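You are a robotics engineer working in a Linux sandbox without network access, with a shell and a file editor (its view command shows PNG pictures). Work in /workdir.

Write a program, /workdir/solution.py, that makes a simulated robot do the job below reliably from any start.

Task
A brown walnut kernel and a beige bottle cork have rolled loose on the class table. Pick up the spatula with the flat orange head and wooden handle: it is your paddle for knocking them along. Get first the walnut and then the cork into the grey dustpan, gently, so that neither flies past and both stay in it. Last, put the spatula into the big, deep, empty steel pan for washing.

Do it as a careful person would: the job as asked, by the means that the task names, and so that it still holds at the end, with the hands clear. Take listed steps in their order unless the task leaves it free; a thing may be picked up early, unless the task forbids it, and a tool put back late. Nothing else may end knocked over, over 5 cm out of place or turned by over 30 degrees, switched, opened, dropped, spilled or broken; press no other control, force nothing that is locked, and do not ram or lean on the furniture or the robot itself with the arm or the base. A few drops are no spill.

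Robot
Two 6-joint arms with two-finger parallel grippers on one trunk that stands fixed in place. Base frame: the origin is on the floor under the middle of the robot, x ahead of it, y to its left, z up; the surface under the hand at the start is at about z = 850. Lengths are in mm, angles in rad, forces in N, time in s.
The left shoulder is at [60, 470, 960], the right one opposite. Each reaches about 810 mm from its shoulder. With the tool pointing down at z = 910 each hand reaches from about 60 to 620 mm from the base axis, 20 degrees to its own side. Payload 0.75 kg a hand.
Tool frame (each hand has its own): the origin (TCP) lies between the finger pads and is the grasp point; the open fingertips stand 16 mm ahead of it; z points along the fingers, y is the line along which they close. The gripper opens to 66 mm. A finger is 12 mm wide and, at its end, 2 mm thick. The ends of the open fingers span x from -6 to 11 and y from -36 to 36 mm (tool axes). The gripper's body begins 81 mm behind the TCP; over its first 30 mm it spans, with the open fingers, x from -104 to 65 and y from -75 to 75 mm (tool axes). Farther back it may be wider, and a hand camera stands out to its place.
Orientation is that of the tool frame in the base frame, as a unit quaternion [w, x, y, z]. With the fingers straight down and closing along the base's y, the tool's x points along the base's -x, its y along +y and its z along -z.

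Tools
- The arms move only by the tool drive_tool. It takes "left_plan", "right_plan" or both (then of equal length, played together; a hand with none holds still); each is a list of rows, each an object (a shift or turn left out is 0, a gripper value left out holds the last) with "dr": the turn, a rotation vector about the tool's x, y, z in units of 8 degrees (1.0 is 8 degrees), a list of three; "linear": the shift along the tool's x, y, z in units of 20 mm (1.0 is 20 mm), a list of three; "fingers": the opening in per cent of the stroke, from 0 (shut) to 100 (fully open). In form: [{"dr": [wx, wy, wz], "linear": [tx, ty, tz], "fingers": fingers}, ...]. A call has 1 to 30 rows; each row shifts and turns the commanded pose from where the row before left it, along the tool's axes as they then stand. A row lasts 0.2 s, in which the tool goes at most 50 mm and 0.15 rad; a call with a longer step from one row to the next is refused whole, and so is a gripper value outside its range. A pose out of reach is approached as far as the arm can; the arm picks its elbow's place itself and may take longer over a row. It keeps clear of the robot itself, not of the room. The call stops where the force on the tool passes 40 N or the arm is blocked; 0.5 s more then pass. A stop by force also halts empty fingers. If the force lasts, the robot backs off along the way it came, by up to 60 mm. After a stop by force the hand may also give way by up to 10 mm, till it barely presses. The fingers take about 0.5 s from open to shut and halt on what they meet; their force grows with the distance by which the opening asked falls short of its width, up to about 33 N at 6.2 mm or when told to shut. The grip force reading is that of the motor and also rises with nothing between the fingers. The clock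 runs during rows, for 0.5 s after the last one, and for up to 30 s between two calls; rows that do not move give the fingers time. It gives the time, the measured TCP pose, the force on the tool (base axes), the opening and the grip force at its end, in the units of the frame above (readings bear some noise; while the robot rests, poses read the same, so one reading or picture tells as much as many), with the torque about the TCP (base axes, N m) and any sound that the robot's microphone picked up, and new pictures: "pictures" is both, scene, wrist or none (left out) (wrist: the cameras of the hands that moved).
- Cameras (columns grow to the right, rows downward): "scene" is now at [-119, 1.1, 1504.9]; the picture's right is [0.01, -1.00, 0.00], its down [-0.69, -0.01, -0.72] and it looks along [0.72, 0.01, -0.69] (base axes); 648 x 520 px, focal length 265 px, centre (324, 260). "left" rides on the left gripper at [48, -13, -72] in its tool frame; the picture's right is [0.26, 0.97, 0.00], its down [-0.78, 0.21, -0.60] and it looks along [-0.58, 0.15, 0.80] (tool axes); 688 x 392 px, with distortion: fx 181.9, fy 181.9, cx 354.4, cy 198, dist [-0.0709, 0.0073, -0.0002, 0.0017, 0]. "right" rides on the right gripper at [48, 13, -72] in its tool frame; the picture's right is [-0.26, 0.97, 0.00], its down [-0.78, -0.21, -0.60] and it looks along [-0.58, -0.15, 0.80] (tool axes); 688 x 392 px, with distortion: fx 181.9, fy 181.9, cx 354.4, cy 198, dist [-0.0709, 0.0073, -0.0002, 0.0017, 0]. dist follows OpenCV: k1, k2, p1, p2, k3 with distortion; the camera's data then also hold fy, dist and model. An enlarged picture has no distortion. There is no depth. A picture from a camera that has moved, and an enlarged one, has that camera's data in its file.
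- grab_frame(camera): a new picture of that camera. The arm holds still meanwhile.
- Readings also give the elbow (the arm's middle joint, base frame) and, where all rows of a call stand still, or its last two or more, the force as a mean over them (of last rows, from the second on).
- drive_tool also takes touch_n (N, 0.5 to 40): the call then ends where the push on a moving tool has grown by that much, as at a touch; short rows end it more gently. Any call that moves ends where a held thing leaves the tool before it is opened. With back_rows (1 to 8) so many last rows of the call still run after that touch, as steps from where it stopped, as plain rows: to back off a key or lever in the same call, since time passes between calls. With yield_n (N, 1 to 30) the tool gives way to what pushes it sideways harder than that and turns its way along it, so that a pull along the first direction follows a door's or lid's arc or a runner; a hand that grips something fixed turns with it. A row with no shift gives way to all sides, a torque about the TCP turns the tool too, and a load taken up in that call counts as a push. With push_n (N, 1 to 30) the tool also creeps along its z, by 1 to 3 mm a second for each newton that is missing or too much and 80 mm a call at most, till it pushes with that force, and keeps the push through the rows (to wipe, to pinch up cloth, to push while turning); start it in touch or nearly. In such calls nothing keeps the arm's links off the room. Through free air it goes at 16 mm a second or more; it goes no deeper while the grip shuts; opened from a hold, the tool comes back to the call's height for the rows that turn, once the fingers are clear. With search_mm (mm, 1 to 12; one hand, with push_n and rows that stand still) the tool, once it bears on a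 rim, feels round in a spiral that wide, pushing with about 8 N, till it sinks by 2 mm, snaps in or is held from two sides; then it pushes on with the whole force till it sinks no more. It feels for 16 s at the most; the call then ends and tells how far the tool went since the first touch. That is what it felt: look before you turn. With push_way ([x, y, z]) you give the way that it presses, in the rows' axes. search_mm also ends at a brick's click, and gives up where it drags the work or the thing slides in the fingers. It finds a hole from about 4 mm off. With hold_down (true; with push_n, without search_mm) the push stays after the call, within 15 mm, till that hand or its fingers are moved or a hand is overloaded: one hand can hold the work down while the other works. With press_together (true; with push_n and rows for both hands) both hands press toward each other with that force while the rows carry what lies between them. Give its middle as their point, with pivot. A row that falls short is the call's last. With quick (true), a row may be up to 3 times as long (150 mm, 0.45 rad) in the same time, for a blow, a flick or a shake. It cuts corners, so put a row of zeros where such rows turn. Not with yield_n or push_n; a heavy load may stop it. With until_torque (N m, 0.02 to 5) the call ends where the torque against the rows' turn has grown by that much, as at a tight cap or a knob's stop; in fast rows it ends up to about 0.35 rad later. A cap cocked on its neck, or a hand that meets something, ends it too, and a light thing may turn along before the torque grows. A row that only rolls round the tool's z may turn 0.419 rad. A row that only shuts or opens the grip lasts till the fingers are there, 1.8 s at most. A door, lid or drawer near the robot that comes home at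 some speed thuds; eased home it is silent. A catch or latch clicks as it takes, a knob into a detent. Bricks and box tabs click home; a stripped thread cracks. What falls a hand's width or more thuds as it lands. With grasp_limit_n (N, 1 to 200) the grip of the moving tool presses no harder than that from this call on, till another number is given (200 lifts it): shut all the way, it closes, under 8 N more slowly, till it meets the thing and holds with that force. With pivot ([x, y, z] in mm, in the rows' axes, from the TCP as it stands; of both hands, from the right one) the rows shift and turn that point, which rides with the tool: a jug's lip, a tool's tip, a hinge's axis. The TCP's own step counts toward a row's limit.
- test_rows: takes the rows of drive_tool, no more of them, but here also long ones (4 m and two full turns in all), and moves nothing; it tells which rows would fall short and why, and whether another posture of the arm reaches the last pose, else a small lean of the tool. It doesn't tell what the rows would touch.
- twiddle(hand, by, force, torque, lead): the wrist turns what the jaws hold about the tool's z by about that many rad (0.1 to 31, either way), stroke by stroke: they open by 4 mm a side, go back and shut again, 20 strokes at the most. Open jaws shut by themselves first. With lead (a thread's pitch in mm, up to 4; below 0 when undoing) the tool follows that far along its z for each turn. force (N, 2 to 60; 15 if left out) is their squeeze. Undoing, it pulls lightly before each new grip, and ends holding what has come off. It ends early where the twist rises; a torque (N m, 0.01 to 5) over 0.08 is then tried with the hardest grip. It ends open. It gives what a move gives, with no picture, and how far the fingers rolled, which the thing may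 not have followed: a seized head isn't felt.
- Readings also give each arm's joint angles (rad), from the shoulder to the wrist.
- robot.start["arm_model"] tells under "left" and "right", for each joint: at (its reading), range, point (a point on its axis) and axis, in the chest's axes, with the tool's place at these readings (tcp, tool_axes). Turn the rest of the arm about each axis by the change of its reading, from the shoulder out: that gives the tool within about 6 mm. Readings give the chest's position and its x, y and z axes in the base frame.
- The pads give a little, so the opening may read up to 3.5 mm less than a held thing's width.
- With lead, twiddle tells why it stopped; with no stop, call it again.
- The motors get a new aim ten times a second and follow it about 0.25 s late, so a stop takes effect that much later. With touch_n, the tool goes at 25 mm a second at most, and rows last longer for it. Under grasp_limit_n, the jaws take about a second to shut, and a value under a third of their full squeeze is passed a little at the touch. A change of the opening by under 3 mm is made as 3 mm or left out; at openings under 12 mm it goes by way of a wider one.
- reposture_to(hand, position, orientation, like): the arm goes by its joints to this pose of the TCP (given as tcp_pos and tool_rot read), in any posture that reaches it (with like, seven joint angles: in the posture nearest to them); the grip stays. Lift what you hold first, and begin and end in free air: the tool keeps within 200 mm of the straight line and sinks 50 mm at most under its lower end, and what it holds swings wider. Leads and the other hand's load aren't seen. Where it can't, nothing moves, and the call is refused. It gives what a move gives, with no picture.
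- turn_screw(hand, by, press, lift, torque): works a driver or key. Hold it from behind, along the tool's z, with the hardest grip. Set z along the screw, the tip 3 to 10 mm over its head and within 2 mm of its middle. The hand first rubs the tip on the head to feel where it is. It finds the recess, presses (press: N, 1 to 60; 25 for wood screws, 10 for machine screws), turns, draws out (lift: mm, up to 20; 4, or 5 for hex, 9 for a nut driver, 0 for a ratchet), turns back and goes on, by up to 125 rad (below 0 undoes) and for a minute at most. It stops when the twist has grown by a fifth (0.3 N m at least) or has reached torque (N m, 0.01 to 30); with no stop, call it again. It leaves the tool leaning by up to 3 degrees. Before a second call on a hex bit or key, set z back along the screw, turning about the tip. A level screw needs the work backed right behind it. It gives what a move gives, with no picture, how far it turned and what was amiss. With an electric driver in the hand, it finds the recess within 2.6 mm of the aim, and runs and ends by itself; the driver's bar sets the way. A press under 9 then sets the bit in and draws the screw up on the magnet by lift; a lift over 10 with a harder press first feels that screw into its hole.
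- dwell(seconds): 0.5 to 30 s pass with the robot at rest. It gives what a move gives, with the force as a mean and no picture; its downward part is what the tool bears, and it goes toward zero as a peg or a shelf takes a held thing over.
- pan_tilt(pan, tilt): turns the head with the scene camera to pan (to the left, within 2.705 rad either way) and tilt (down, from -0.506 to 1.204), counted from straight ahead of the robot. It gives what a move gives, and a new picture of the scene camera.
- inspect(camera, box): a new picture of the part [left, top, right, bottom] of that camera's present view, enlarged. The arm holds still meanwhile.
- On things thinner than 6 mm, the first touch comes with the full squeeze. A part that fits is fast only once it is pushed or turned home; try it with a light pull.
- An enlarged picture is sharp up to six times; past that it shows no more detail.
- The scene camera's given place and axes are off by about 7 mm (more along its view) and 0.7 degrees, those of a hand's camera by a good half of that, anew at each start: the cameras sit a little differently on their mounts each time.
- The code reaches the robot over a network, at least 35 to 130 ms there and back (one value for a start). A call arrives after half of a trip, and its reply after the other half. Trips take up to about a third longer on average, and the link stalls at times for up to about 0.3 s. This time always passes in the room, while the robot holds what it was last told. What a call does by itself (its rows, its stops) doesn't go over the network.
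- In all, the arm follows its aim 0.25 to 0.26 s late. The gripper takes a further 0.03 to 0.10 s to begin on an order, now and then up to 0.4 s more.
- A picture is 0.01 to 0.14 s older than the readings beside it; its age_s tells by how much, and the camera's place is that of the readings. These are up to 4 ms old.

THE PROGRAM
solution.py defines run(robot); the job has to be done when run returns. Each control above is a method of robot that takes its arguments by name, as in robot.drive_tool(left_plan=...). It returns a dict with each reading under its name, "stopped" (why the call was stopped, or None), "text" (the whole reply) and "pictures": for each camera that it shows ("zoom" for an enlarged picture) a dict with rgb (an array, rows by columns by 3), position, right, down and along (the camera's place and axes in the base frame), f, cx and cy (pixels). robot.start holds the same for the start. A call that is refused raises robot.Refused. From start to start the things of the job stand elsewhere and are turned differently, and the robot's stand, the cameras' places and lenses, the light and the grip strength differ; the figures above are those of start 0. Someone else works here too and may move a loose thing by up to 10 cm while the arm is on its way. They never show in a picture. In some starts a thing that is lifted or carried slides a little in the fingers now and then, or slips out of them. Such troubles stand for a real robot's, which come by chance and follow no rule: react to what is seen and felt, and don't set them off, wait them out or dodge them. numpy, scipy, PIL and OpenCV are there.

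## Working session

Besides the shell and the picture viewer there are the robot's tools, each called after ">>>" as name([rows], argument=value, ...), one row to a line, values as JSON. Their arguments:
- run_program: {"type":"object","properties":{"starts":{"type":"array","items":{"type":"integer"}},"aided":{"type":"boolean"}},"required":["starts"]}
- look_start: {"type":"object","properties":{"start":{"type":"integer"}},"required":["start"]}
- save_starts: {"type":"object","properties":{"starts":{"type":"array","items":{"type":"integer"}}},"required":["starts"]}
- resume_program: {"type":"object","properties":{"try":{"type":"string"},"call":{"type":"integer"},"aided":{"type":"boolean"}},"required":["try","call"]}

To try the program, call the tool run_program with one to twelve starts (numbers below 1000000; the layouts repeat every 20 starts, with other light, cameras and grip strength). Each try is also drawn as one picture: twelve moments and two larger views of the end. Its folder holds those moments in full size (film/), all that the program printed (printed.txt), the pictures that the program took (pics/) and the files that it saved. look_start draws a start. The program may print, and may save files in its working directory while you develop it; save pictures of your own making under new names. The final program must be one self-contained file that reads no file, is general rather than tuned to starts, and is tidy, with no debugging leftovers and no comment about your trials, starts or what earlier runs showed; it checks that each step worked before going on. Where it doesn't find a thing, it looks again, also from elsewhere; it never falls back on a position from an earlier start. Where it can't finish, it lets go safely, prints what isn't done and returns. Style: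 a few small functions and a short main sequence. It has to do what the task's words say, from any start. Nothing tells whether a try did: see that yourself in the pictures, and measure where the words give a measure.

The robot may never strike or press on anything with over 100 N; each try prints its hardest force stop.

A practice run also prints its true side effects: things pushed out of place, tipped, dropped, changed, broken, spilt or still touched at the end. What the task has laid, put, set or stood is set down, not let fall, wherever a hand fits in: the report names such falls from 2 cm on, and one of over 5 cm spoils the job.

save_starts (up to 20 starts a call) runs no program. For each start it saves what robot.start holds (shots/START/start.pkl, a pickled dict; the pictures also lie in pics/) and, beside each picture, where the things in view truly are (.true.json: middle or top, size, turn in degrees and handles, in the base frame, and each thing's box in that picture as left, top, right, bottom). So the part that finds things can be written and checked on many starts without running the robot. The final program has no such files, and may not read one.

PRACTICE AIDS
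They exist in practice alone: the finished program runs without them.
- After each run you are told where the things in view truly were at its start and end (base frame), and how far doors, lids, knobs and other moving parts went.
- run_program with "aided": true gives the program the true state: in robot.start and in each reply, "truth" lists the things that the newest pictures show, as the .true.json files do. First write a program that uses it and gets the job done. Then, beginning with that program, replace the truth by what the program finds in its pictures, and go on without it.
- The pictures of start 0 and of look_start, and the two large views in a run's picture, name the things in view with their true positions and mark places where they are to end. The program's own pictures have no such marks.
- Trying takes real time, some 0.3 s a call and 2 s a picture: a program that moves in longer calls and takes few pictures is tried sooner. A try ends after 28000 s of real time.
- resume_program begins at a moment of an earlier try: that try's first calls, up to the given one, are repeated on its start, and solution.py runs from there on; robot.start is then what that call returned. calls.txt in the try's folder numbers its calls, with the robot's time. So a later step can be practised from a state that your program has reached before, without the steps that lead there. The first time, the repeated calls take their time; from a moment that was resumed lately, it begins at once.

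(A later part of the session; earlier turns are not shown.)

View /workdir/v/sc0.png

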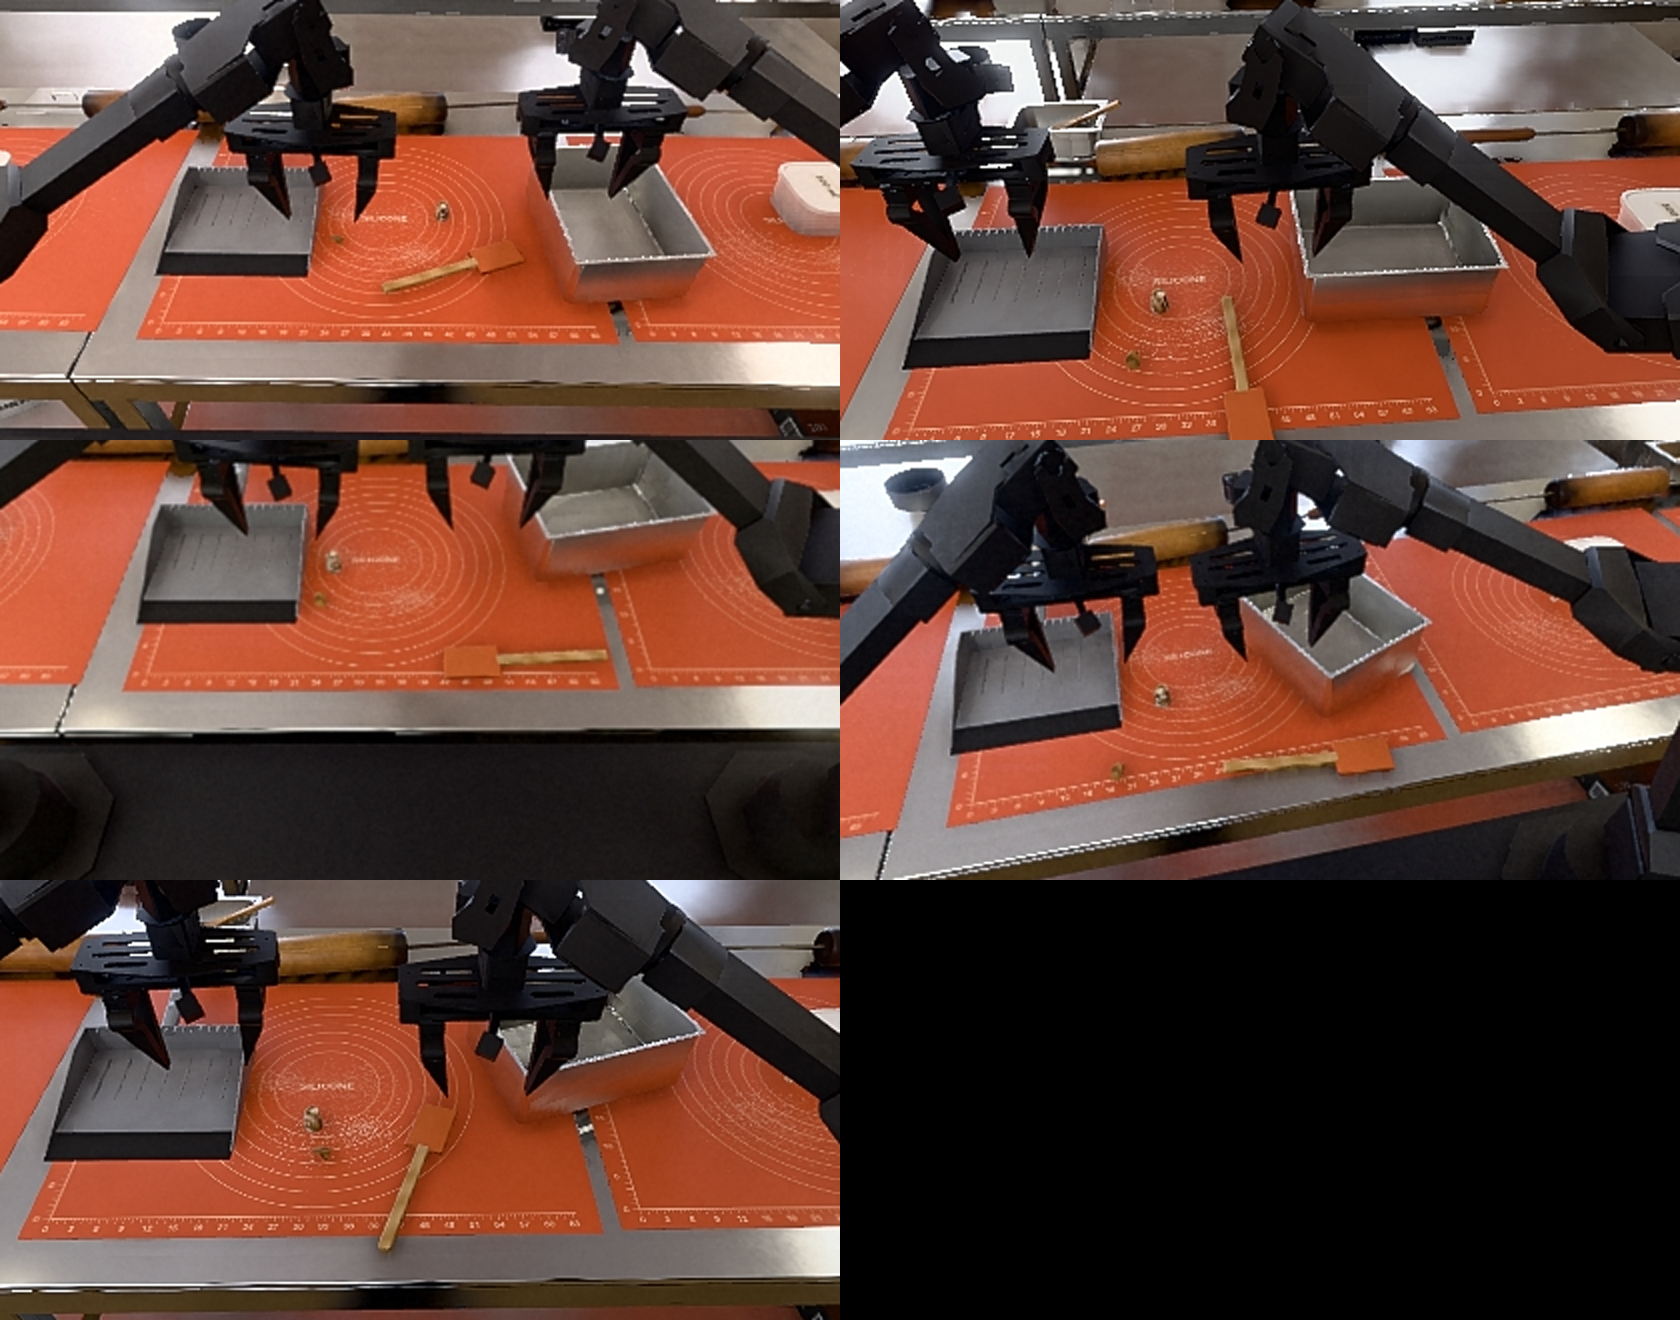

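View /workdir/v/sc1.png

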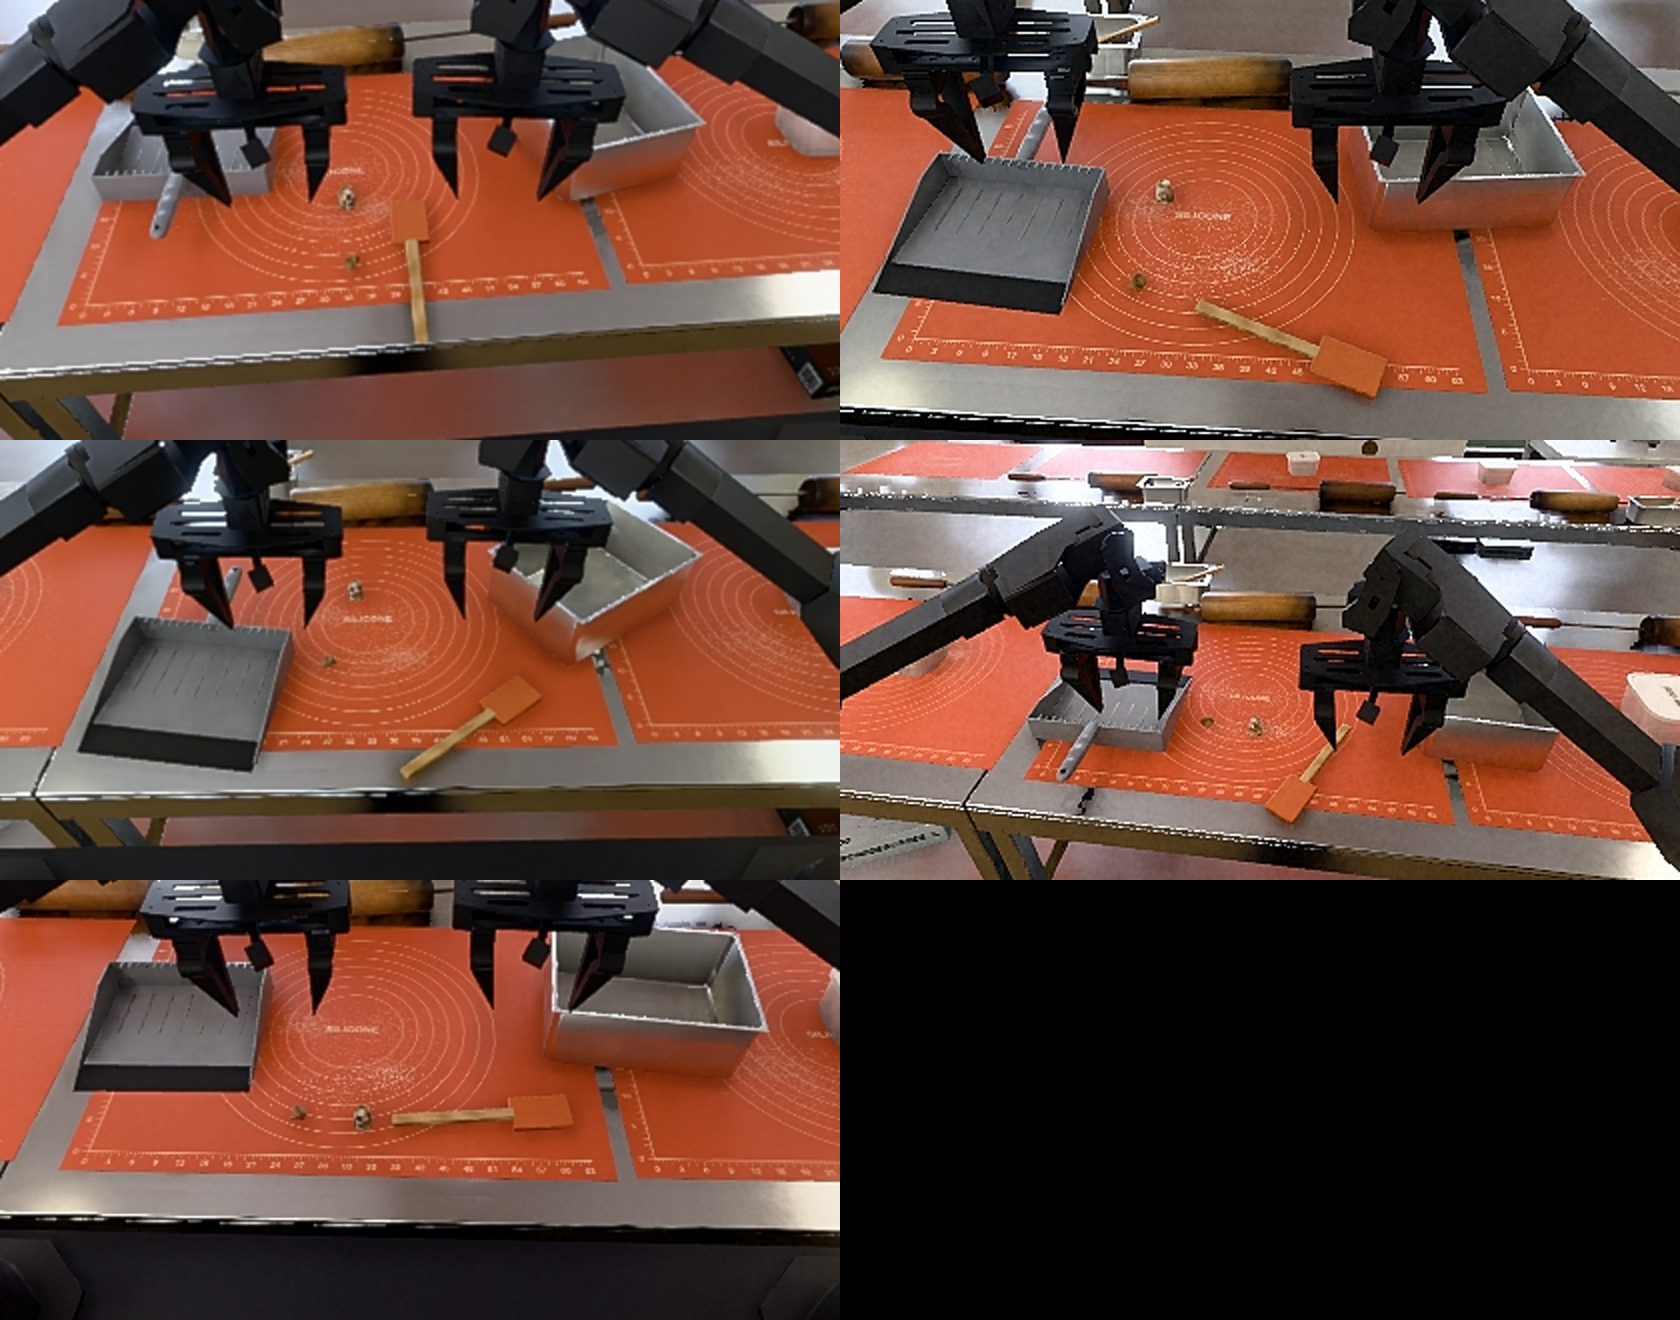

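```bash
cd /workdir; mkdir -p dev; cat > dev/base.py <<'E'
import numpy as np, cv2, pickle, time
from scipy.spatial.transform import Rotation as Rot
np.set_printoptions(precision=2, suppress=True, linewidth=160)
def quat2R(q): return Rot.from_quat([q[1],q[2],q[3],q[0]]).as_matrix()
def R2quat(R):
    q=Rot.from_matrix(R).as_quat(); return [float(q[3]),float(q[0]),float(q[1]),float(q[2])]
def rv(v): return Rot.from_rotvec(v).as_matrix()
def Rz(a): return rv([0,0,a])
def Ry(a): return rv([0,a,0])
def Rx(a): return rv([a,0,0])
DOWN=np.diag([-1.,1,-1])
D=np.radians
LOG=[]
def keep(tag,r):
    LOG.append((tag,{k:v for k,v in r.items()}))
    return r
def dump(name='log.pkl'):
    pickle.dump(LOG,open(name,'wb'))
def pose(r,h): return np.array(r[h+'_tcp_pos'],float),quat2R(r[h+'_tool_rot'])
def rows_between(p0,R0,p1,R1,mm=30,rad=0.12):
    w=Rot.from_matrix(R0.T@R1).as_rotvec()
    n=int(max(1,np.ceil(np.linalg.norm(p1-p0)/mm),np.ceil(np.linalg.norm(w)/rad)))
    rows=[]
    for i in range(n):
        R=R0@rv(w*i/n)
        rows.append({'linear':(R.T@(p1-p0)/n/20).tolist(),'dr':(w/n/D(8)).tolist()})
    return rows
E
cat > dev/e1.py <<'E'
def run(robot):
    r=keep('start',robot.start)
    def go(h,p,R,**k):
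        nonlocal r
        p0,R0=pose(r,h)
        rows=rows_between(p0,R0,np.array(p,float),R)
        for i in range(0,len(rows),30):
            r=keep('go',robot.drive_tool(**{h+'_plan':rows[i:i+30]},**k))
        p1,R1=pose(r,h)
        print(h,'err',p1-p,np.degrees(Rot.from_matrix(R1@R.T).as_rotvec()),r['stopped'],r[h+'_contact_force'],r['clock'])
    go('left',[250,450,1200],DOWN)
    print(r['text'])
    go('right',[250,-450,1200],DOWN)
    for k in range(3):
        r=robot.drive_tool(left_plan=[{}]); print('still',r['left_tcp_pos'],r['left_tool_rot'],r['clock'])
    for d in [1]*8+[-1]*8:
        r=robot.drive_tool(left_plan=[{'linear':[0,0,0.1*d]}]); print('step',d,r['left_tcp_pos'],r['left_contact_force'],r['clock'])
    r=keep('pt',robot.pan_tilt(pan=0,tilt=0.8))
    for box in ([180,200,310,304],[290,220,400,308],[380,200,500,296]):
        z=keep('zoom',robot.inspect(camera='scene',box=box))
        print({k:(v if k!='rgb' else v.shape) for k,v in z['pictures']['zoom'].items()})
    print(z['text'])
    go('left',[330,290,1000],DOWN,pictures='wrist')
    z=keep('zoom',robot.inspect(camera='left',box=[200,100,500,300]))
    print({k:(v if k!='rgb' else v.shape) for k,v in z['pictures']['zoom'].items()})
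    go('left',[330,290,1100],DOWN)
    go('left',[440,60,1000],Rz(D(-90))@DOWN,pictures='wrist')
    go('left',[440,60,930],Rz(D(-90))@DOWN,pictures='wrist')
    z=keep('zoom',robot.inspect(camera='left',box=[250,50,450,200]))
    go('left',[300,400,1150],DOWN)
    go('right',[430,-60,1100],Rz(D(90))@DOWN,pictures='wrist')
    go('right',[430,70,930],Rz(D(90))@DOWN,pictures='wrist')
    z=keep('zoom',robot.inspect(camera='right',box=[220,20,480,200]))
    dump()
E
cat dev/base.py dev/e1.py > solution.py
```

```text
(no output)
```

>>> run_program(starts=[0], aided=true)

```text
start 0: the program ran to its end; ended at 41 s after 35 calls; force stops 0; side effects: none; picture: runs/002_start0/film.png
truly, at the start (base frame, mm): dough spatula middle [432.0, -61.0, 856.0], turned -69.0 degrees; walnut kernel middle [494.0, 129.0, 855.0], turned 57.0 degrees; dustpan middle [587.0, 290.0, 883.0], turned 180.0 degrees; bottle cork middle [557.0, -48.0, 865.0], turned 115.0 degrees; deep steel pan middle [503.0, -309.0, 901.0], turned 5.0 degrees; baking mat middle [550.0, 53.0, 851.0], its own corners [[300.0, 398.0, 851.0], [300.0, -292.0, 851.0], [799.0, -292.0, 851.0], [800.0, 398.0, 851.0]], 100% lying open
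truly, at the end (base frame, mm): dough spatula middle [432.0, -61.0, 856.0], turned -69.0 degrees; walnut kernel middle [494.0, 129.0, 855.0], turned 57.0 degrees; dustpan middle [587.0, 290.0, 883.0], turned 180.0 degrees; bottle cork middle [557.0, -48.0, 865.0], turned 115.0 degrees; deep steel pan middle [503.0, -309.0, 901.0], turned 5.0 degrees; baking mat middle [550.0, 53.0, 851.0], its own corners [[300.0, 398.0, 851.0], [300.0, -292.0, 851.0], [799.0, -292.0, 851.0], [800.0, 398.0, 851.0]], 100% lying open
 [251.9, 453.0, 1198.4] [-0.006, 0.0, 1.0, -0.007] 7.7
still [251.8, 453.1, 1198.6] [-0.006, 0.0, 1.0, -0.007] 8.6
step 1 [252.2, 453.0, 1198.5] [9.3, -1.1, 11.6] 9.4
step 1 [252.0, 453.3, 1195.7] [10.4, -2.2, 11.8] 10.3
step 1 [251.5, 452.9, 1192.6] [10.5, 0.6, 12.2] 11.1
step 1 [251.2, 452.6, 1191.0] [10.1, -0.3, 11.8] 11.9
step 1 [252.2, 452.9, 1188.5] [9.6, -2.0, 12.4] 12.8
step 1 [252.6, 452.9, 1186.6] [9.5, -0.3, 12.3] 13.6
step 1 [252.1, 453.2, 1183.9] [10.7, 0.3, 11.6] 14.4
step 1 [252.4, 453.0, 1181.9] [10.2, -0.8, 11.7] 15.3
step -1 [252.4, 453.2, 1181.5] [3.0, -1.1, -3.2] 16.1
step -1 [251.7, 453.3, 1181.9] [0.8, 0.9, -8.7] 16.9
step -1 [251.2, 453.6, 1185.1] [0.0, 1.4, -10.5] 17.7
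step -1 [250.4, 453.7, 1188.4] [-1.7, -0.4, -10.6] 18.6
step -1 [250.3, 453.6, 1190.0] [-4.9, -0.2, -12.0] 19.4
step -1 [249.2, 453.5, 1193.1] [-5.6, 0.4, -12.6] 20.3
step -1 [248.3, 453.6, 1195.9] [-6.5, -0.1, -13.3] 21.1
step -1 [248.5, 453.8, 1198.5] [-8.4, -1.0, -13.6] 21.9
{'position': array([-120.7,    0.1, 1501.9]), 'right': array([ 0., -1.,  0.]), 'down': array([-0.72, -0.  , -0.7 ]), 'along': array([ 0.7 ,  0.  , -0.72]), 'f': 1320.5, 'cx': 717.8, 'cy': 299.9, 'age_s': 0.045, 'rgb': (520, 648, 3)}
{'position': array([-120.7,    0.1, 1501.9]), 'right': array([ 0., -1.,  0.]), 'down': array([-0.72, -0.  , -0.7 ]), 'along': array([ 0.7 ,  0.  , -0.72]), 'f': 1560.6, 'cx': 200.3, 'cy': 236.4, 'age_s': 0.052, 'rgb': (520, 648, 3)}
{'position': array([-120.7,    0.1, 1501.9]), 'right': array([ 0., -1.,  0.]), 'down': array([-0.72, -0.  , -0.7 ]), 'along': array([ 0.7 ,  0.  , -0.72]), 'f': 1430.5, 'cx': -302.4, 'cy': 324.8, 'age_s': 0.049, 'rgb': (520, 648, 3)}
5.40 times; it has an f, cx and cy of its own
left err [-1.5  0.4  2.5] [0.23 0.   0.23] None [-4.5, 4.3, 1.6] 26.1
{'position': array([ 279.9,  276.6, 1074.8]), 'right': array([-0.26,  0.97,  0.  ]), 'down': array([0.78, 0.21, 0.6 ]), 'along': array([ 0.58,  0.16, -0.8 ]), 'f': 325.9, 'cx': 355.1, 'cy': 190.0, 'age_s': 0.026, 'rgb': (389, 688, 3)}
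left err [ 0.3 -0.8 -9.1] [ 0.69  0.92 -0.23] None [-5.0, 2.4, -8.9] 27.7
left err [ 0.3 10.  12.7] [-0.16 -0.65  3.4 ] None [-11.0, 11.3, -3.2] 31.2
left err [  2.2  -1.6 -18.2] [ 1.22  0.89 -0.  ] None [21.9, -23.0, 2.2] 32.5
left err [-0.5  3.2 -4.9] [-1.6   0.23 -1.15] None [1.5, -0.9, -7.3] 36.2
right err [-28.3 -60.5  17.2] [ -0.24  -0.08 -13.72] None [-5.3, -6.4, -1.9] 39.5
right err [ -28.1 -177.9  174. ] [ -0.24  -0.24 -12.66] None [-4.8, -5.4, 0.7] 40.4
```

```bash
cd /workdir; ls runs/002_start0 runs/002_start0/pics; head -40 runs/002_start0/printed.txt; cat runs/002_start0/calls.txt | cut -c1-200 | tail -14; python3 -c "
import pickle
L=pickle.load(open('runs/002_start0/log.pkl','rb'))
for t,r in L[-5:]: print(t,r['text'][:900],'\n')
print(L[-1][1].keys()); print(L[-2][1].keys()); print(L[-2][1]['truth'])
"
```

```text
runs/002_start0:
calls.txt
film
film.png
log.pkl
pics
printed.txt
solution.py

runs/002_start0/pics:
000_left.json
000_left.png
000_right.json
000_right.png
000_scene.json
000_scene.png
025_scene.json
025_scene.png
026_zoom.json
026_zoom.png
027_zoom.json
027_zoom.png
028_zoom.json
028_zoom.png
029_left.json
029_left.png
030_zoom.json
030_zoom.png
032_left.json
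032_left.png
034_left.json
034_left.png
035_zoom.json
035_zoom.png
038_right.json
038_right.png
039_right.json
039_right.png
040_zoom.json
040_zoom.png
left err [ 2.5  1.8 -2.7] [-0.69  0.8  -0.11] None [2.5, 0.0, -6.4] 3.2
clock: 3.2
left_tcp_pos: [252.5, 451.8, 1197.3]
left_tool_rot: [-0.007, 0.001, 1.0, -0.006]
left_contact_force: [2.5, 0.0, -6.4]
left_wrist_torque: [0.06, -0.38, 0.05]
left_finger_gap: 66.0
left_grip_force: 0.1
left_joint angles: [0.079, -0.426, 0.0, 1.513, 0.016, 2.068, 0.086]
left_elbow: [-9.0, 476.0, 1257.9]
right_tcp_pos: [311.3, -169.2, 1136.5]
right_tool_rot: [-0.004, 0.0, 1.0, -0.004]
right_contact_force: [-0.9, -1.8, -2.1]
right_wrist_torque: [-0.03, -0.13, -0.04]
right_finger_gap: 66.0
right_grip_force: 0.0
right_joint angles: [0.874, 0.164, 0.0, 1.1, 0.002, 1.887, 0.874]
right_elbow: [129.0, -387.0, 1246.1]
left joints allow a turn about the tool's z of: [3.142, -2.967]
chest position: [-0.1, -0.0, 960.0]
chest axes: [[1.0, 0.0, 0.0], [0.0, 1.0, 0.0], [0.0, 0.0, 1.0]]
head pan, tilt: [0.012, 0.768]
right err [ 4.3  0.4 -3. ] [ 0.46 -0.11  0.11] None [10.3, 2.0, 10.5] 6.0
still [251.9, 453.0, 1198.2] [-0.006, 0.0, 1.0, -0.007] 6.9
still [251.9, 453.0, 1198.4] [-0.006, 0.0, 1.0, -0.007] 7.7
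still [251.8, 453.1, 1198.6] [-0.006, 0.0, 1.0, -0.007] 8.6
step 1 [252.2, 453.0, 1198.5] [9.3, -1.1, 11.6] 9.4
step 1 [252.0, 453.3, 1195.7] [10.4, -2.2, 11.8] 10.3
step 1 [251.5, 452.9, 1192.6] [10.5, 0.6, 12.2] 11.1
step 1 [251.2, 452.6, 1191.0] [10.1, -0.3, 11.8] 11.9
step 1 [252.2, 452.9, 1188.5] [9.6, -2.0, 12.4] 12.8
step 1 [252.6, 452.9, 1186.6] [9.5, -0.3, 12.3] 13.6
step 1 [252.1, 453.2, 1183.9] [10.7, 0.3, 11.6] 14.4
step 1 [252.4, 453.0, 1181.9] [10.2, -0.8, 11.7] 15.3
step -1 [252.4, 453.2, 1181.5] [3.0, -1.1, -3.2] 16.1
step -1 [251.7, 453.3, 1181.9] [0.8, 0.9, -8.7] 16.9
step -1 [251.2, 453.6, 1185.1] [0.0, 1.4, -10.5] 17.7
step -1 [250.4, 453.7, 1188.4] [-1.7, -0.4, -10.6] 18.6
step -1 [250.3, 453.6, 1190.0] [-4.9, -0.2, -12.0] 19.4
step -1 [249.2, 453.5, 1193.1] [-5.6, 0.4, -12.6] 20.3
22 23.1 s pan_tilt
23 23.2 s inspect
24 23.3 s inspect
25 23.5 s inspect
26 26.1 s drive_tool
27 26.2 s inspect
28 27.7 s drive_tool
29 31.2 s drive_tool
30 32.5 s drive_tool
31 32.6 s inspect
32 36.2 s drive_tool
33 39.5 s drive_tool
34 40.4 s drive_tool
35 40.5 s inspect
zoom 2.40 times; it has an f, cx and cy of its own 

go clock: 36.2
left_tcp_pos: [299.5, 403.2, 1145.1]
left_tool_rot: [-0.002, 0.01, 1.0, -0.014]
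left_contact_force: [1.5, -0.9, -7.3]
left_wrist_torque: [-0.11, -0.36, -0.03]
left_finger_gap: 66.0
left_grip_force: 0.1
left_joint angles: [0.25, -0.328, 0.0, 1.623, 0.03, 1.845, 0.237]
left_elbow: [21.1, 479.9, 1262.9]
right_tcp_pos: [251.4, -450.9, 1197.2]
right_tool_rot: [0.0, 0.001, 1.0, 0.005]
right_contact_force: [2.8, 1.0, 1.5]
right_wrist_torque: [-0.03, -0.08, -0.07]
right_finger_gap: 66.0
right_grip_force: 0.0
right_joint angles: [0.089, -0.438, 0.0, 1.524, 0.012, 2.056, 0.094]
right_elbow: [-13.1, -476.0, 1257.1]
left joints allow a turn about the tool's z of: [3.142, -2.793]
chest position: [-0.1, -0.0, 960.0]
chest axes: [[1.0, 0.0, 0.0], [0.0, 1.0, 0.0], [0.0, 0.0, 1.0]]
head pan, tilt: [0.0, 0.801] 

go clock: 39.5
left_tcp_pos: [299.3, 404.2, 1146.6]
left_tool_rot: [-0.001, 0.006, 1.0, -0.014]
left_contact_force: [2.6, -1.2, -5.3]
left_wrist_torque: [-0.14, -0.25, -0.07]
left_finger_gap: 66.0
left_grip_force: 0.0
left_joint angles: [0.246, -0.33, 0.0, 1.62, 0.028, 1.848, 0.241]
left_elbow: [19.9, 480.0, 1263.0]
right_tcp_pos: [401.7, -120.5, 1117.2]
right_tool_rot: [-0.001, -0.618, 0.787, -0.002]
right_contact_force: [-5.3, -6.4, -1.9]
right_wrist_torque: [0.1, -0.2, -0.06]
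right_finger_gap: 66.0
right_grip_force: 0.1
right_joint angles: [0.798, 0.728, 0.0, 0.23, -0.005, 2.187, -0.538]
right_elbow: [229.8, -295.2, 1143.9]
right hand out of reach, approached as far as the arm can: row 13 (row 13: joint 5 at its end (1 is at the shoulder); short by 8.0 mm and 0.035 rad)
right joints allow a turn about the tool's z of: [3.491, -2.443]
chest position: [-0.1, -0.0, 960.0]
chest axes: [[1.0, 

go clock: 40.4
left_tcp_pos: [299.3, 404.2, 1146.9]
left_tool_rot: [-0.001, 0.006, 1.0, -0.014]
left_contact_force: [2.8, -1.8, -4.1]
left_wrist_torque: [-0.14, -0.26, -0.05]
left_finger_gap: 66.0
left_grip_force: 0.0
left_joint angles: [0.246, -0.33, 0.0, 1.62, 0.028, 1.848, 0.241]
left_elbow: [19.9, 480.0, 1263.0]
right_tcp_pos: [401.9, -107.9, 1104.0]
right_tool_rot: [0.0, -0.625, 0.781, -0.003]
right_contact_force: [-4.8, -5.4, 0.7]
right_wrist_torque: [-0.27, 0.11, -0.06]
right_finger_gap: 66.0
right_grip_force: 0.1
right_joint angles: [0.817, 0.733, 0.0, 0.274, -0.009, 2.138, -0.538]
right_elbow: [228.2, -291.1, 1143.0]
right hand out of reach, approached as far as the arm can: row 1 (row 1: the arm is stretched; short by 11.0 mm and 0.017 rad)
right joints allow a turn about the tool's z of: [3.491, -2.443]
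chest position: [-0.1, -0.0, 960.0]
chest axes: [[1.0, 0.0, 0.0], [0.0, 1.0,  

zoom 1.92 times; it has an f, cx and cy of its own 

dict_keys(['stopped', 'text', '1.92 times; it has an f, cx and cy of its own', 'truth', 'pictures'])
dict_keys(['stopped', 'text', 'clock', 'left_tcp_pos', 'left_tool_rot', 'left_contact_force', 'left_wrist_torque', 'left_finger_gap', 'left_grip_force', 'left_joint angles', 'left_elbow', 'right_tcp_pos', 'right_tool_rot', 'right_contact_force', 'right_wrist_torque', 'right_finger_gap', 'right_grip_force', 'right_joint angles', 'right_elbow', 'right hand out of reach, approached as far as the arm can', "right joints allow a turn about the tool's z of", 'chest position', 'chest axes', 'head pan, tilt', 'truth', 'pictures'])
[{'name': 'dough spatula', 'centre': [432.0, -61.0, 856.0], 'size': [235.0, 52.0, 9.0], 'yaw': -69.0, 'tilt': 0, 'foot_top_z': [851.0, 860.0]}, {'name': 'walnut kernel', 'centre': [494.0, 129.0, 855.0], 'size': [30.0, 22.0, 14.0], 'yaw': 57.0, 'tilt': 23, 'foot_top_z': [842.0, 869.0]}, {'name': 'dustpan', 'centre': [587.0, 290.0, 883.0], 'size': [343.0, 245.0, 64.0], 'yaw': 180.0, 'tilt': 0, 'foot_top_z': [851.0, 915.0], 'handles': [[706.0, 289.0, 900.0]]}, {'name': 'bottle cork', 'centre': [557.0, -48.0, 865.0], 'size': [26.0, 26.0, 30.0], 'yaw': 115.0, 'tilt': 0, 'foot_top_z': [850.0, 880.0]}, {'name': 'deep steel pan', 'centre': [503.0, -309.0, 901.0], 'size': [259.0, 194.0, 100.0], 'yaw': 5.0, 'tilt': 0, 'foot_top_z': [851.0, 951.0]}, {'name': 'baking mat', 'centre': [550.0, 53.0, 851.0], 'corners': [[300.0, -292.0, 851.0], [799.0, -292.0, 851.0], [800.0, 398.0, 851.0], [300.0, 398.0, 851.0]], 'top_z': 851.0, 'own_corners': [[300.0, 398.0, 851.0], [300.0, -292.0, 851.0], [799.0, -292.0, 851.0], [800.0, 398.0, 851.0]],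 'lies_open': 1.0}]
```

```bash
cd /workdir; cat > dev/mont.py <<'E'
import sys,cv2,numpy as np
def mont(ims,cols,out,scale=1.0):
    ims=[cv2.imread(i) if isinstance(i,str) else i for i in ims]
    ims=[cv2.resize(i,None,fx=scale,fy=scale,interpolation=cv2.INTER_AREA if scale<1 else cv2.INTER_CUBIC) if scale!=1 else i for i in ims]
    h=max(i.shape[0] for i in ims); w=max(i.shape[1] for i in ims)
    rows=(len(ims)+cols-1)//cols
    M=np.zeros((rows*h,cols*w,3),np.uint8)
    for k,i in enumerate(ims):
        if i.ndim==2: i=np.dstack([i]*3)
        M[k//cols*h:k//cols*h+i.shape[0],k%cols*w:k%cols*w+i.shape[1]]=i
    cv2.imwrite(out,M)
if __name__=='__main__':
    mont(sys.argv[4:],int(sys.argv[2]),sys.argv[1],float(sys.argv[3]))
E
cd runs/002_start0/pics; python3 /workdir/dev/mont.py /workdir/v/a.png 2 1 025_scene.png 026_zoom.png 027_zoom.png 028_zoom.png;  python3 /workdir/dev/mont.py /workdir/v/b.png 2 1 029_left.png 030_zoom.png 032_left.png 034_left.png 035_zoom.png 038_right.png
```

```text
(no output)
```

View /workdir/v/a.png

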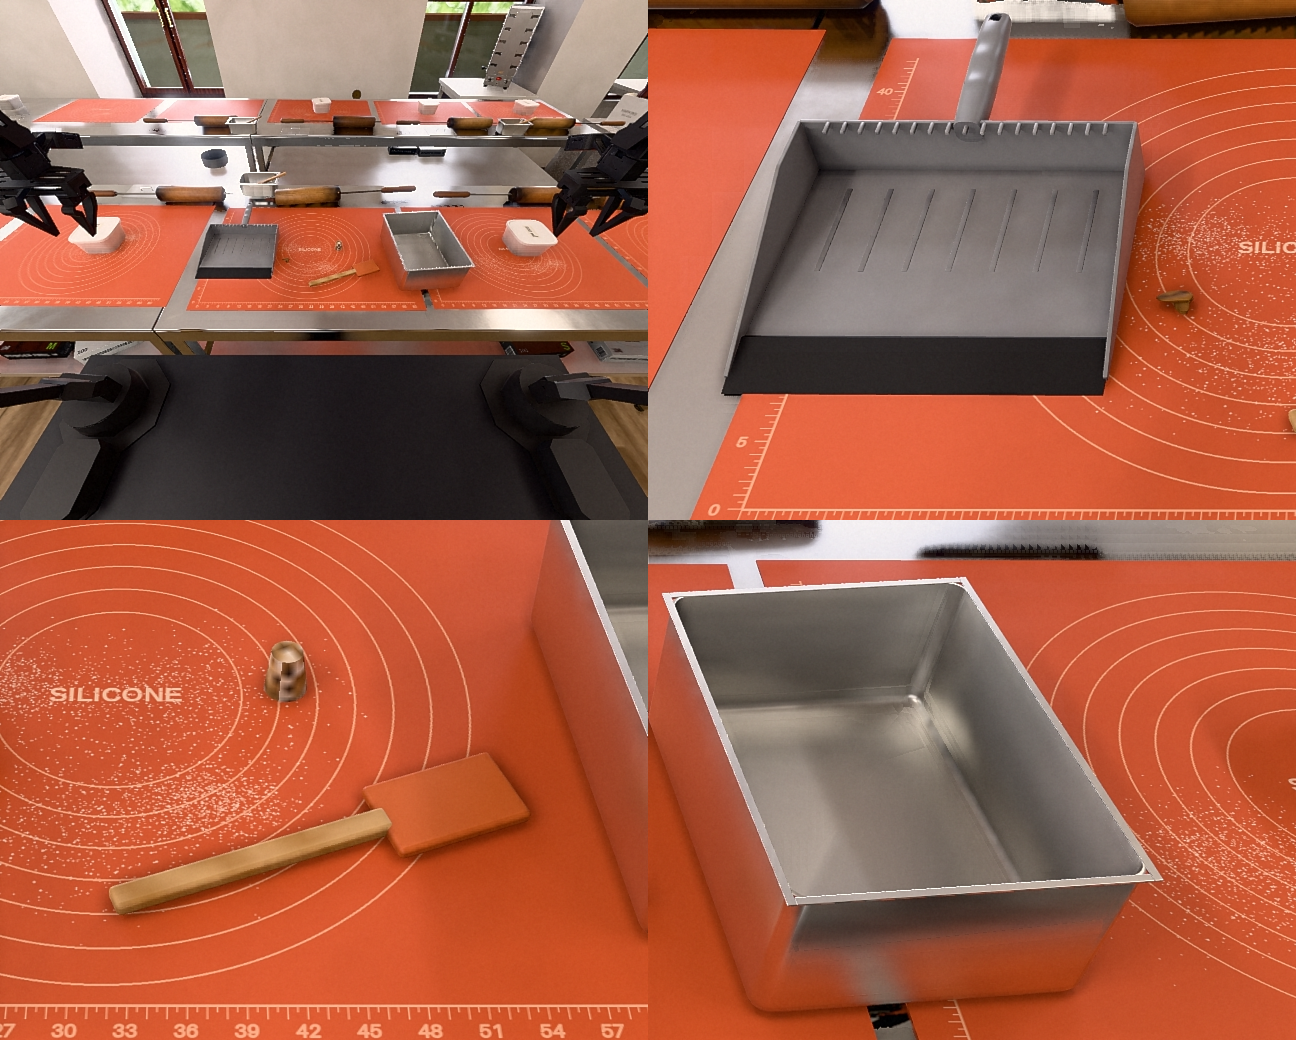

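View /workdir/v/b.png

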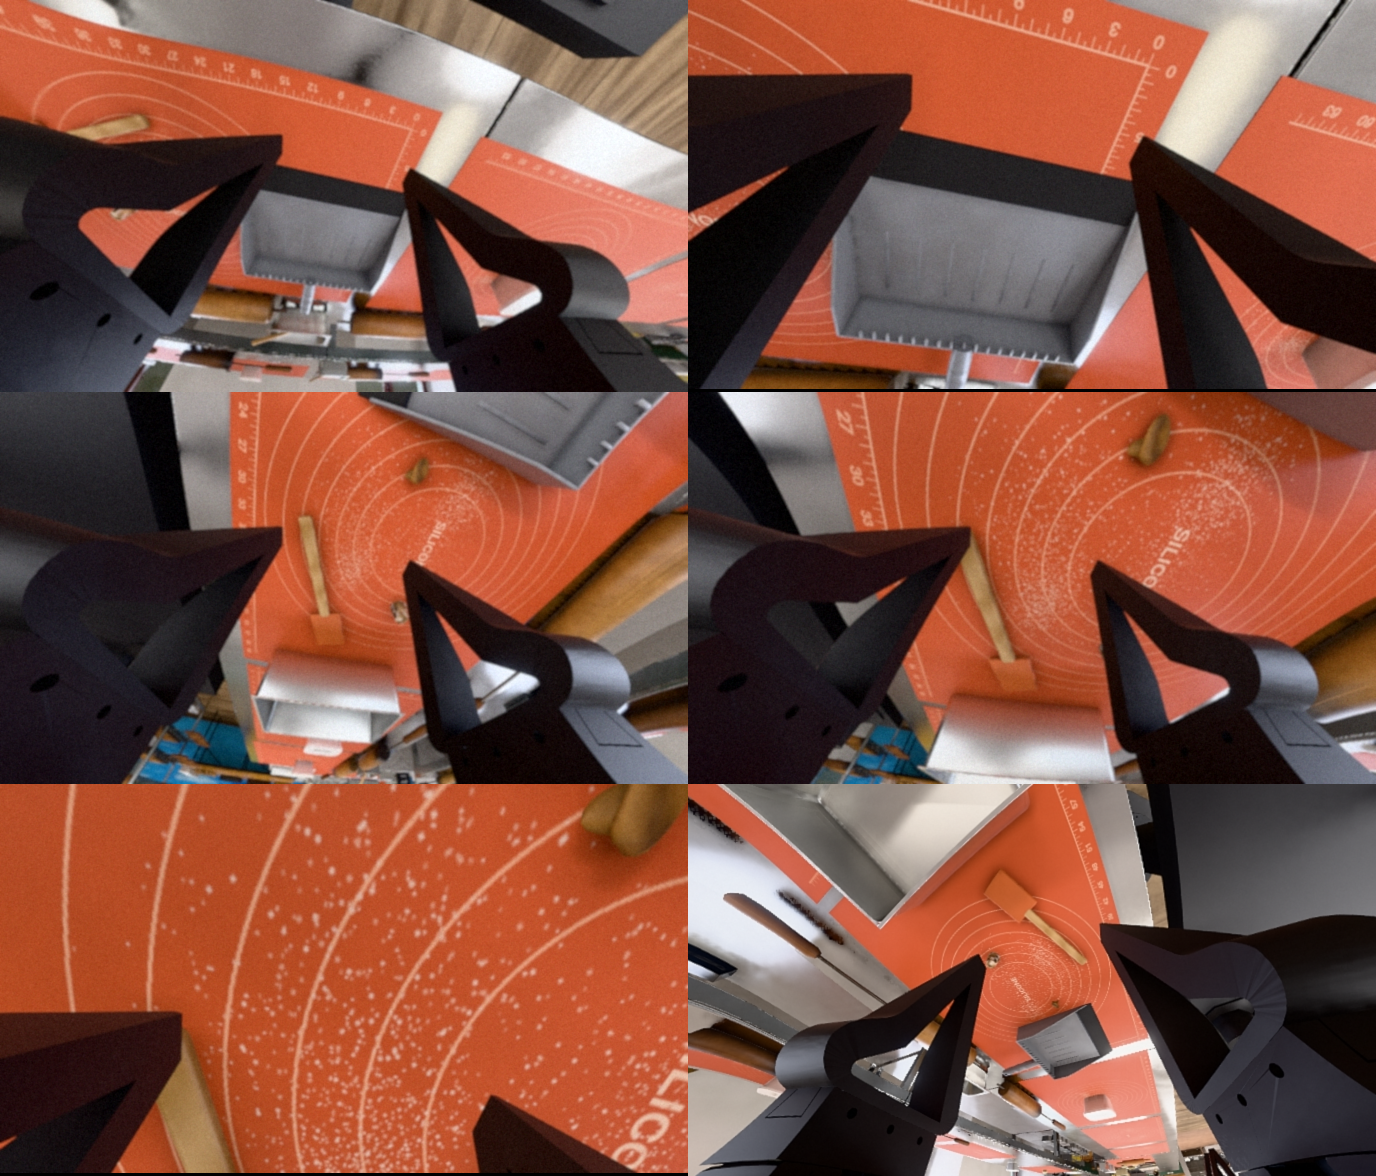

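```bash
cd /workdir; cat >> dev/base.py <<'E'
SIDE={'left':-1,'right':1}
SH={'left':np.array([60.,470,960]),'right':np.array([60.,-470,960])}
L1,L2,L3,BEND=305.9,300.0,199.8,0.1974
LO=np.array([-3.054,-1.815,0.035,-3.054,-1.833,-3.054]); HI=np.array([3.054,1.222,3.107,3.054,2.199,3.054])
def joints(r,h): return np.delete(np.array(r[h+'_joint angles'],float),2)
def fk(h,q):
    s=SIDE[h]; A=Rz(s*q[0]); e=SH[h]+A@Ry(q[1]+BEND)[:,2]*L1
    F=A@Ry(q[1]+q[2]); w=e+F[:,2]*L2
    R=F@Rz(s*q[3])@Ry(q[4])@Rz(s*q[5])
    return w+R[:,2]*L3,R
def ik(h,p,R):
    s=SIDE[h]; w=p-R[:,2]*L3-SH[h]; d=np.linalg.norm(w)
    if d>L1+L2-0.5: return []
    a=np.arctan2(np.hypot(w[0],w[1]),w[2])
    up=a-np.arccos((L1**2+d*d-L2**2)/(2*L1*d)); fo=a+np.arccos((L2**2+d*d-L1**2)/(2*L2*d))
    hd=np.arctan2(w[1],w[0]); M=(Rz(hd)@Ry(fo)).T@R
    out=[]
    for g in (1,-1):
        q=np.array([s*hd,up-BEND,fo-up+BEND,s*np.arctan2(g*M[1,2],g*M[0,2]),g*np.arccos(np.clip(M[2,2],-1,1)),s*np.arctan2(g*M[2,1],-g*M[2,0])])
        if np.all(q>LO) and np.all(q<HI): out.append(q)
    return out
def toolR(head,elev):
    "fingers point toward compass heading `head`, `elev` below the horizontal, camera on top"
    return Rz(D(head))@Ry(D(90+elev))@Rz(np.pi)
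def toolR2(head,elev):
    return Rz(D(head))@Ry(D(90+elev))
E
python3 - <<'E'
exec(open('/workdir/dev/base.py').read())
L=pickle.load(open('/workdir/runs/002_start0/log.pkl','rb'))
for t,r in L:
    if 'clock' not in r: continue
    for h in ('left','right'):
        p,R=pose(r,h); q=joints(r,h); p2,R2=fk(h,q)
        print(h,p2-p,np.degrees(Rot.from_matrix(R2@R.T).as_rotvec()),[x-q for x in ik(h,p,R)][:1])
print(toolR2(0,90),toolR2(0,45))
E
```

```text
left [ 0.04 -0.44  0.1 ] [-0.12 -0.02 -0.01] [array([-0., -0.,  0., -0.,  0., -0.])]
right [0.18 0.25 0.27] [ 0.    0.04 -0.  ] [array([ 0., -0.,  0., -0., -0.,  0.])]
left [0.23 0.12 0.42] [-0.05  0.03  0.08] [array([ 0., -0.,  0., -0., -0., -0.])]
right [0.16 0.28 0.45] [ 0.12 -0.03  0.03] [array([ 0., -0.,  0., -0.,  0.,  0.])]
left [ 0.55 -0.07  0.16] [ 0.    0.03 -0.06] [array([-0., -0.,  0.,  0., -0.,  0.])]
right [ 0.59 -0.03 -0.05] [0.01 0.07 0.01] [array([ 0., -0.,  0., -0., -0.,  0.])]
left [ 0.1  -0.01  0.16] [ 0.04 -0.02  0.  ] [array([-0., -0.,  0.,  0., -0., -0.])]
right [ 0.36 -0.16  0.36] [-0.08  0.01 -0.02] [array([-0., -0.,  0.,  0., -0., -0.])]
left [ 0.37 -0.73 -0.27] [-0.03  0.1  -0.08] [array([-0., -0.,  0., -0., -0.,  0.])]
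right [ 0.21 -0.19  0.02] [-0.08  0.07 -0.02] [array([-0., -0.,  0.,  0., -0.,  0.])]
left [ 0.44  0.   -0.32] [ 0.09  0.04 -0.05] [array([ 0., -0.,  0.,  0., -0.,  0.])]
right [ 0.31 -0.19 -0.08] [-0.08  0.07  0.1 ] [array([-0., -0.,  0.,  0., -0.,  0.])]
left [ 0.21 -0.22 -0.98] [ 0.04  0.04 -0.06] [array([ 0., -0.,  0., -0., -0.,  0.])]
right [ 0.47  0.16 -0.18] [0.02 0.08 0.15] [array([-0., -0.,  0., -0., -0.,  0.])]
left [ 0.12 -0.56  0.27] [-0.07 -0.07 -0.01] [array([-0., -0.,  0., -0., -0., -0.])]
right [ 0.47  0.16 -0.18] [0.02 0.19 0.15] [array([ 0., -0.,  0., -0., -0.,  0.])]
left [ 0.45 -0.42  0.17] [-0.02  0.08 -0.07] [array([-0., -0.,  0., -0., -0.,  0.])]
right [ 0.1   0.12 -0.09] [0.03 0.08 0.15] [array([ 0., -0.,  0., -0., -0.,  0.])]
left [0.41 0.06 0.02] [ 0.06  0.06 -0.04] [array([ 0., -0.,  0.,  0., -0.,  0.])]
right [ 0.35  0.11 -0.45] [-0.05  0.02  0.1 ] []
left [ 0.41  0.06 -0.28] [ 0.06  0.06 -0.04] [array([ 0., -0.,  0.,  0., -0.,  0.])]
right [ 0.16  0.08 -0.69] [-0.17  0.03  0.02] [array([-0.  , -0.01,  0.01,  0.  , -0.01,  0.  ])]
[[-1.  0.  0.]
 [ 0.  1.  0.]
 [-0.  0. -1.]] [[-0.71  0.    0.71]
 [ 0.    1.    0.  ]
 [-0.71  0.   -0.71]]
```

```bash
cd /workdir; cat >> dev/base.py <<'E'
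class Bot:
    def __init__(s,robot):
        s.robot=robot; s.r=keep('start',robot.start)
        s.cmd={h:pose(s.r,h) for h in SIDE}
    def show(s,h,tag=''):
        p,R=s.cmd[h]; p1,R1=pose(s.r,h); q=joints(s.r,h)
        qs=ik(h,p,R); dq=np.degrees(min((q-x for x in qs),key=np.linalg.norm)) if qs else None
        print(tag,h,'cmd',p,'err',p1-p,'dq',dq,'q',np.degrees(q).round(),s.r['stopped'] or '',s.r[h+'_contact_force'],s.r['clock'],[l for l in s.r['text'].split('\n') if 'reach' in l or 'short' in l] or '')
    def go(s,h,p,R=None,mm=30,tail=0,**k):
        p0,R0=s.cmd[h]; R=R0 if R is None else R; p=np.array(p,float)
        rows=rows_between(p0,R0,p,R,mm)+[{}]*tail
        for i in range(0,len(rows),30):
            s.r=s.robot.drive_tool(**{h+'_plan':rows[i:i+30]},**(k if i+30>=len(rows) else {}))
        s.cmd[h]=(p,R); s.r['cmd']=dict(s.cmd); keep('go',s.r); s.show(h)
    def jump(s,h,p,R,like=None):
        p=np.array(p,float)
        k={} if like is None else {'like':np.insert(like,2,0).tolist()}
        s.r=s.robot.reposture_to(hand=h,position=p.tolist(),orientation=R2quat(R),**k)
        s.cmd[h]=(p,R); s.r['cmd']=dict(s.cmd); keep('jump',s.r); s.show(h,'jump')
    def snap(s,cam):
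        z=s.robot.grab_frame(camera=cam); keep('snap',{**s.r,'pictures':z['pictures'],'truth':z.get('truth')}); return z
    def zoom(s,cam,box):
        z=s.robot.inspect(camera=cam,box=[int(b) for b in box]); keep('zoom_'+cam,{**s.r,'pictures':z['pictures'],'truth':z.get('truth')}); return z
def project(c,P):
    d=np.asarray(P,float)-c['position']; z=d@c['along']
    x,y=d@c['right']/z,d@c['down']/z
    if 'dist' in c:
        k1,k2,p1,p2,k3=c['dist']; r2=x*x+y*y; g=1+r2*(k1+r2*(k2+r2*k3))
        x,y=x*g+2*p1*x*y+p2*(r2+2*x*x),y*g+p1*(r2+2*y*y)+2*p2*x*y
    return np.stack([c['cx']+c['f']*x,c['cy']+c.get('fy',c['f'])*y],-1)
E
cat > dev/e2.py <<'E'
def run(robot):
    b=Bot(robot)
    b.go('left',[250,450,1200],DOWN); b.go('right',[250,-450,1200],DOWN)
    b.r=keep('pt',robot.pan_tilt(pan=0,tilt=0.8)); c=b.r['pictures']['scene']
    for P in ([420,230,851],[420,-100,851],[680,230,851],[680,-100,851]):
        u,v=project(c,P); w=c['f']*0.26
        b.zoom('scene',[u-w,v-w*.8,u+w,v+w*.8])
    W=dict(pictures='wrist')
    b.go('left',[400,150,1080],DOWN,**W)
    b.go('left',[400,100,1040],toolR(-45,35),**W) if 0 else None
    b.jump('left',[450,80,1060],toolR(-45,35)); b.snap('left')
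    b.go('left',[450,80,1030],**W)
    b.go('left',[530,0,1030],**W)
    b.go('left',[450,80,1030],**W)
    b.go('left',[370,160,1030],**W)
    b.go('left',[450,80,1030],**W)
    b.go('left',[450,100,1030],toolR(0,35),**W)
    b.go('left',[550,100,1030],**W)
    b.go('left',[450,100,1030],**W)
    b.go('left',[360,100,1030],**W)
    b.go('left',[360,250,1030],**W)
    b.go('left',[440,250,1030],**W)
    b.go('left',[520,250,1030],**W)
    b.go('left',[720,250,1030],**W)
    b.go('left',[380,220,1030],**W)
    b.go('left',[380,120,1030],toolR(-90,35),**W)
    b.go('left',[380,170,1030],**W)
    b.go('left',[380,250,1030],**W)
    b.go('left',[380,170,1030],**W)
    for d in [1]*8+[-1]*8:
        b.go('left',b.cmd['left'][0]-[0,0,2*d])
    b.go('left',[450,80,1030],toolR(-45,35),**W)
    dump()
E
cat dev/base.py dev/e2.py > solution.py
```

```text
(no output)
```

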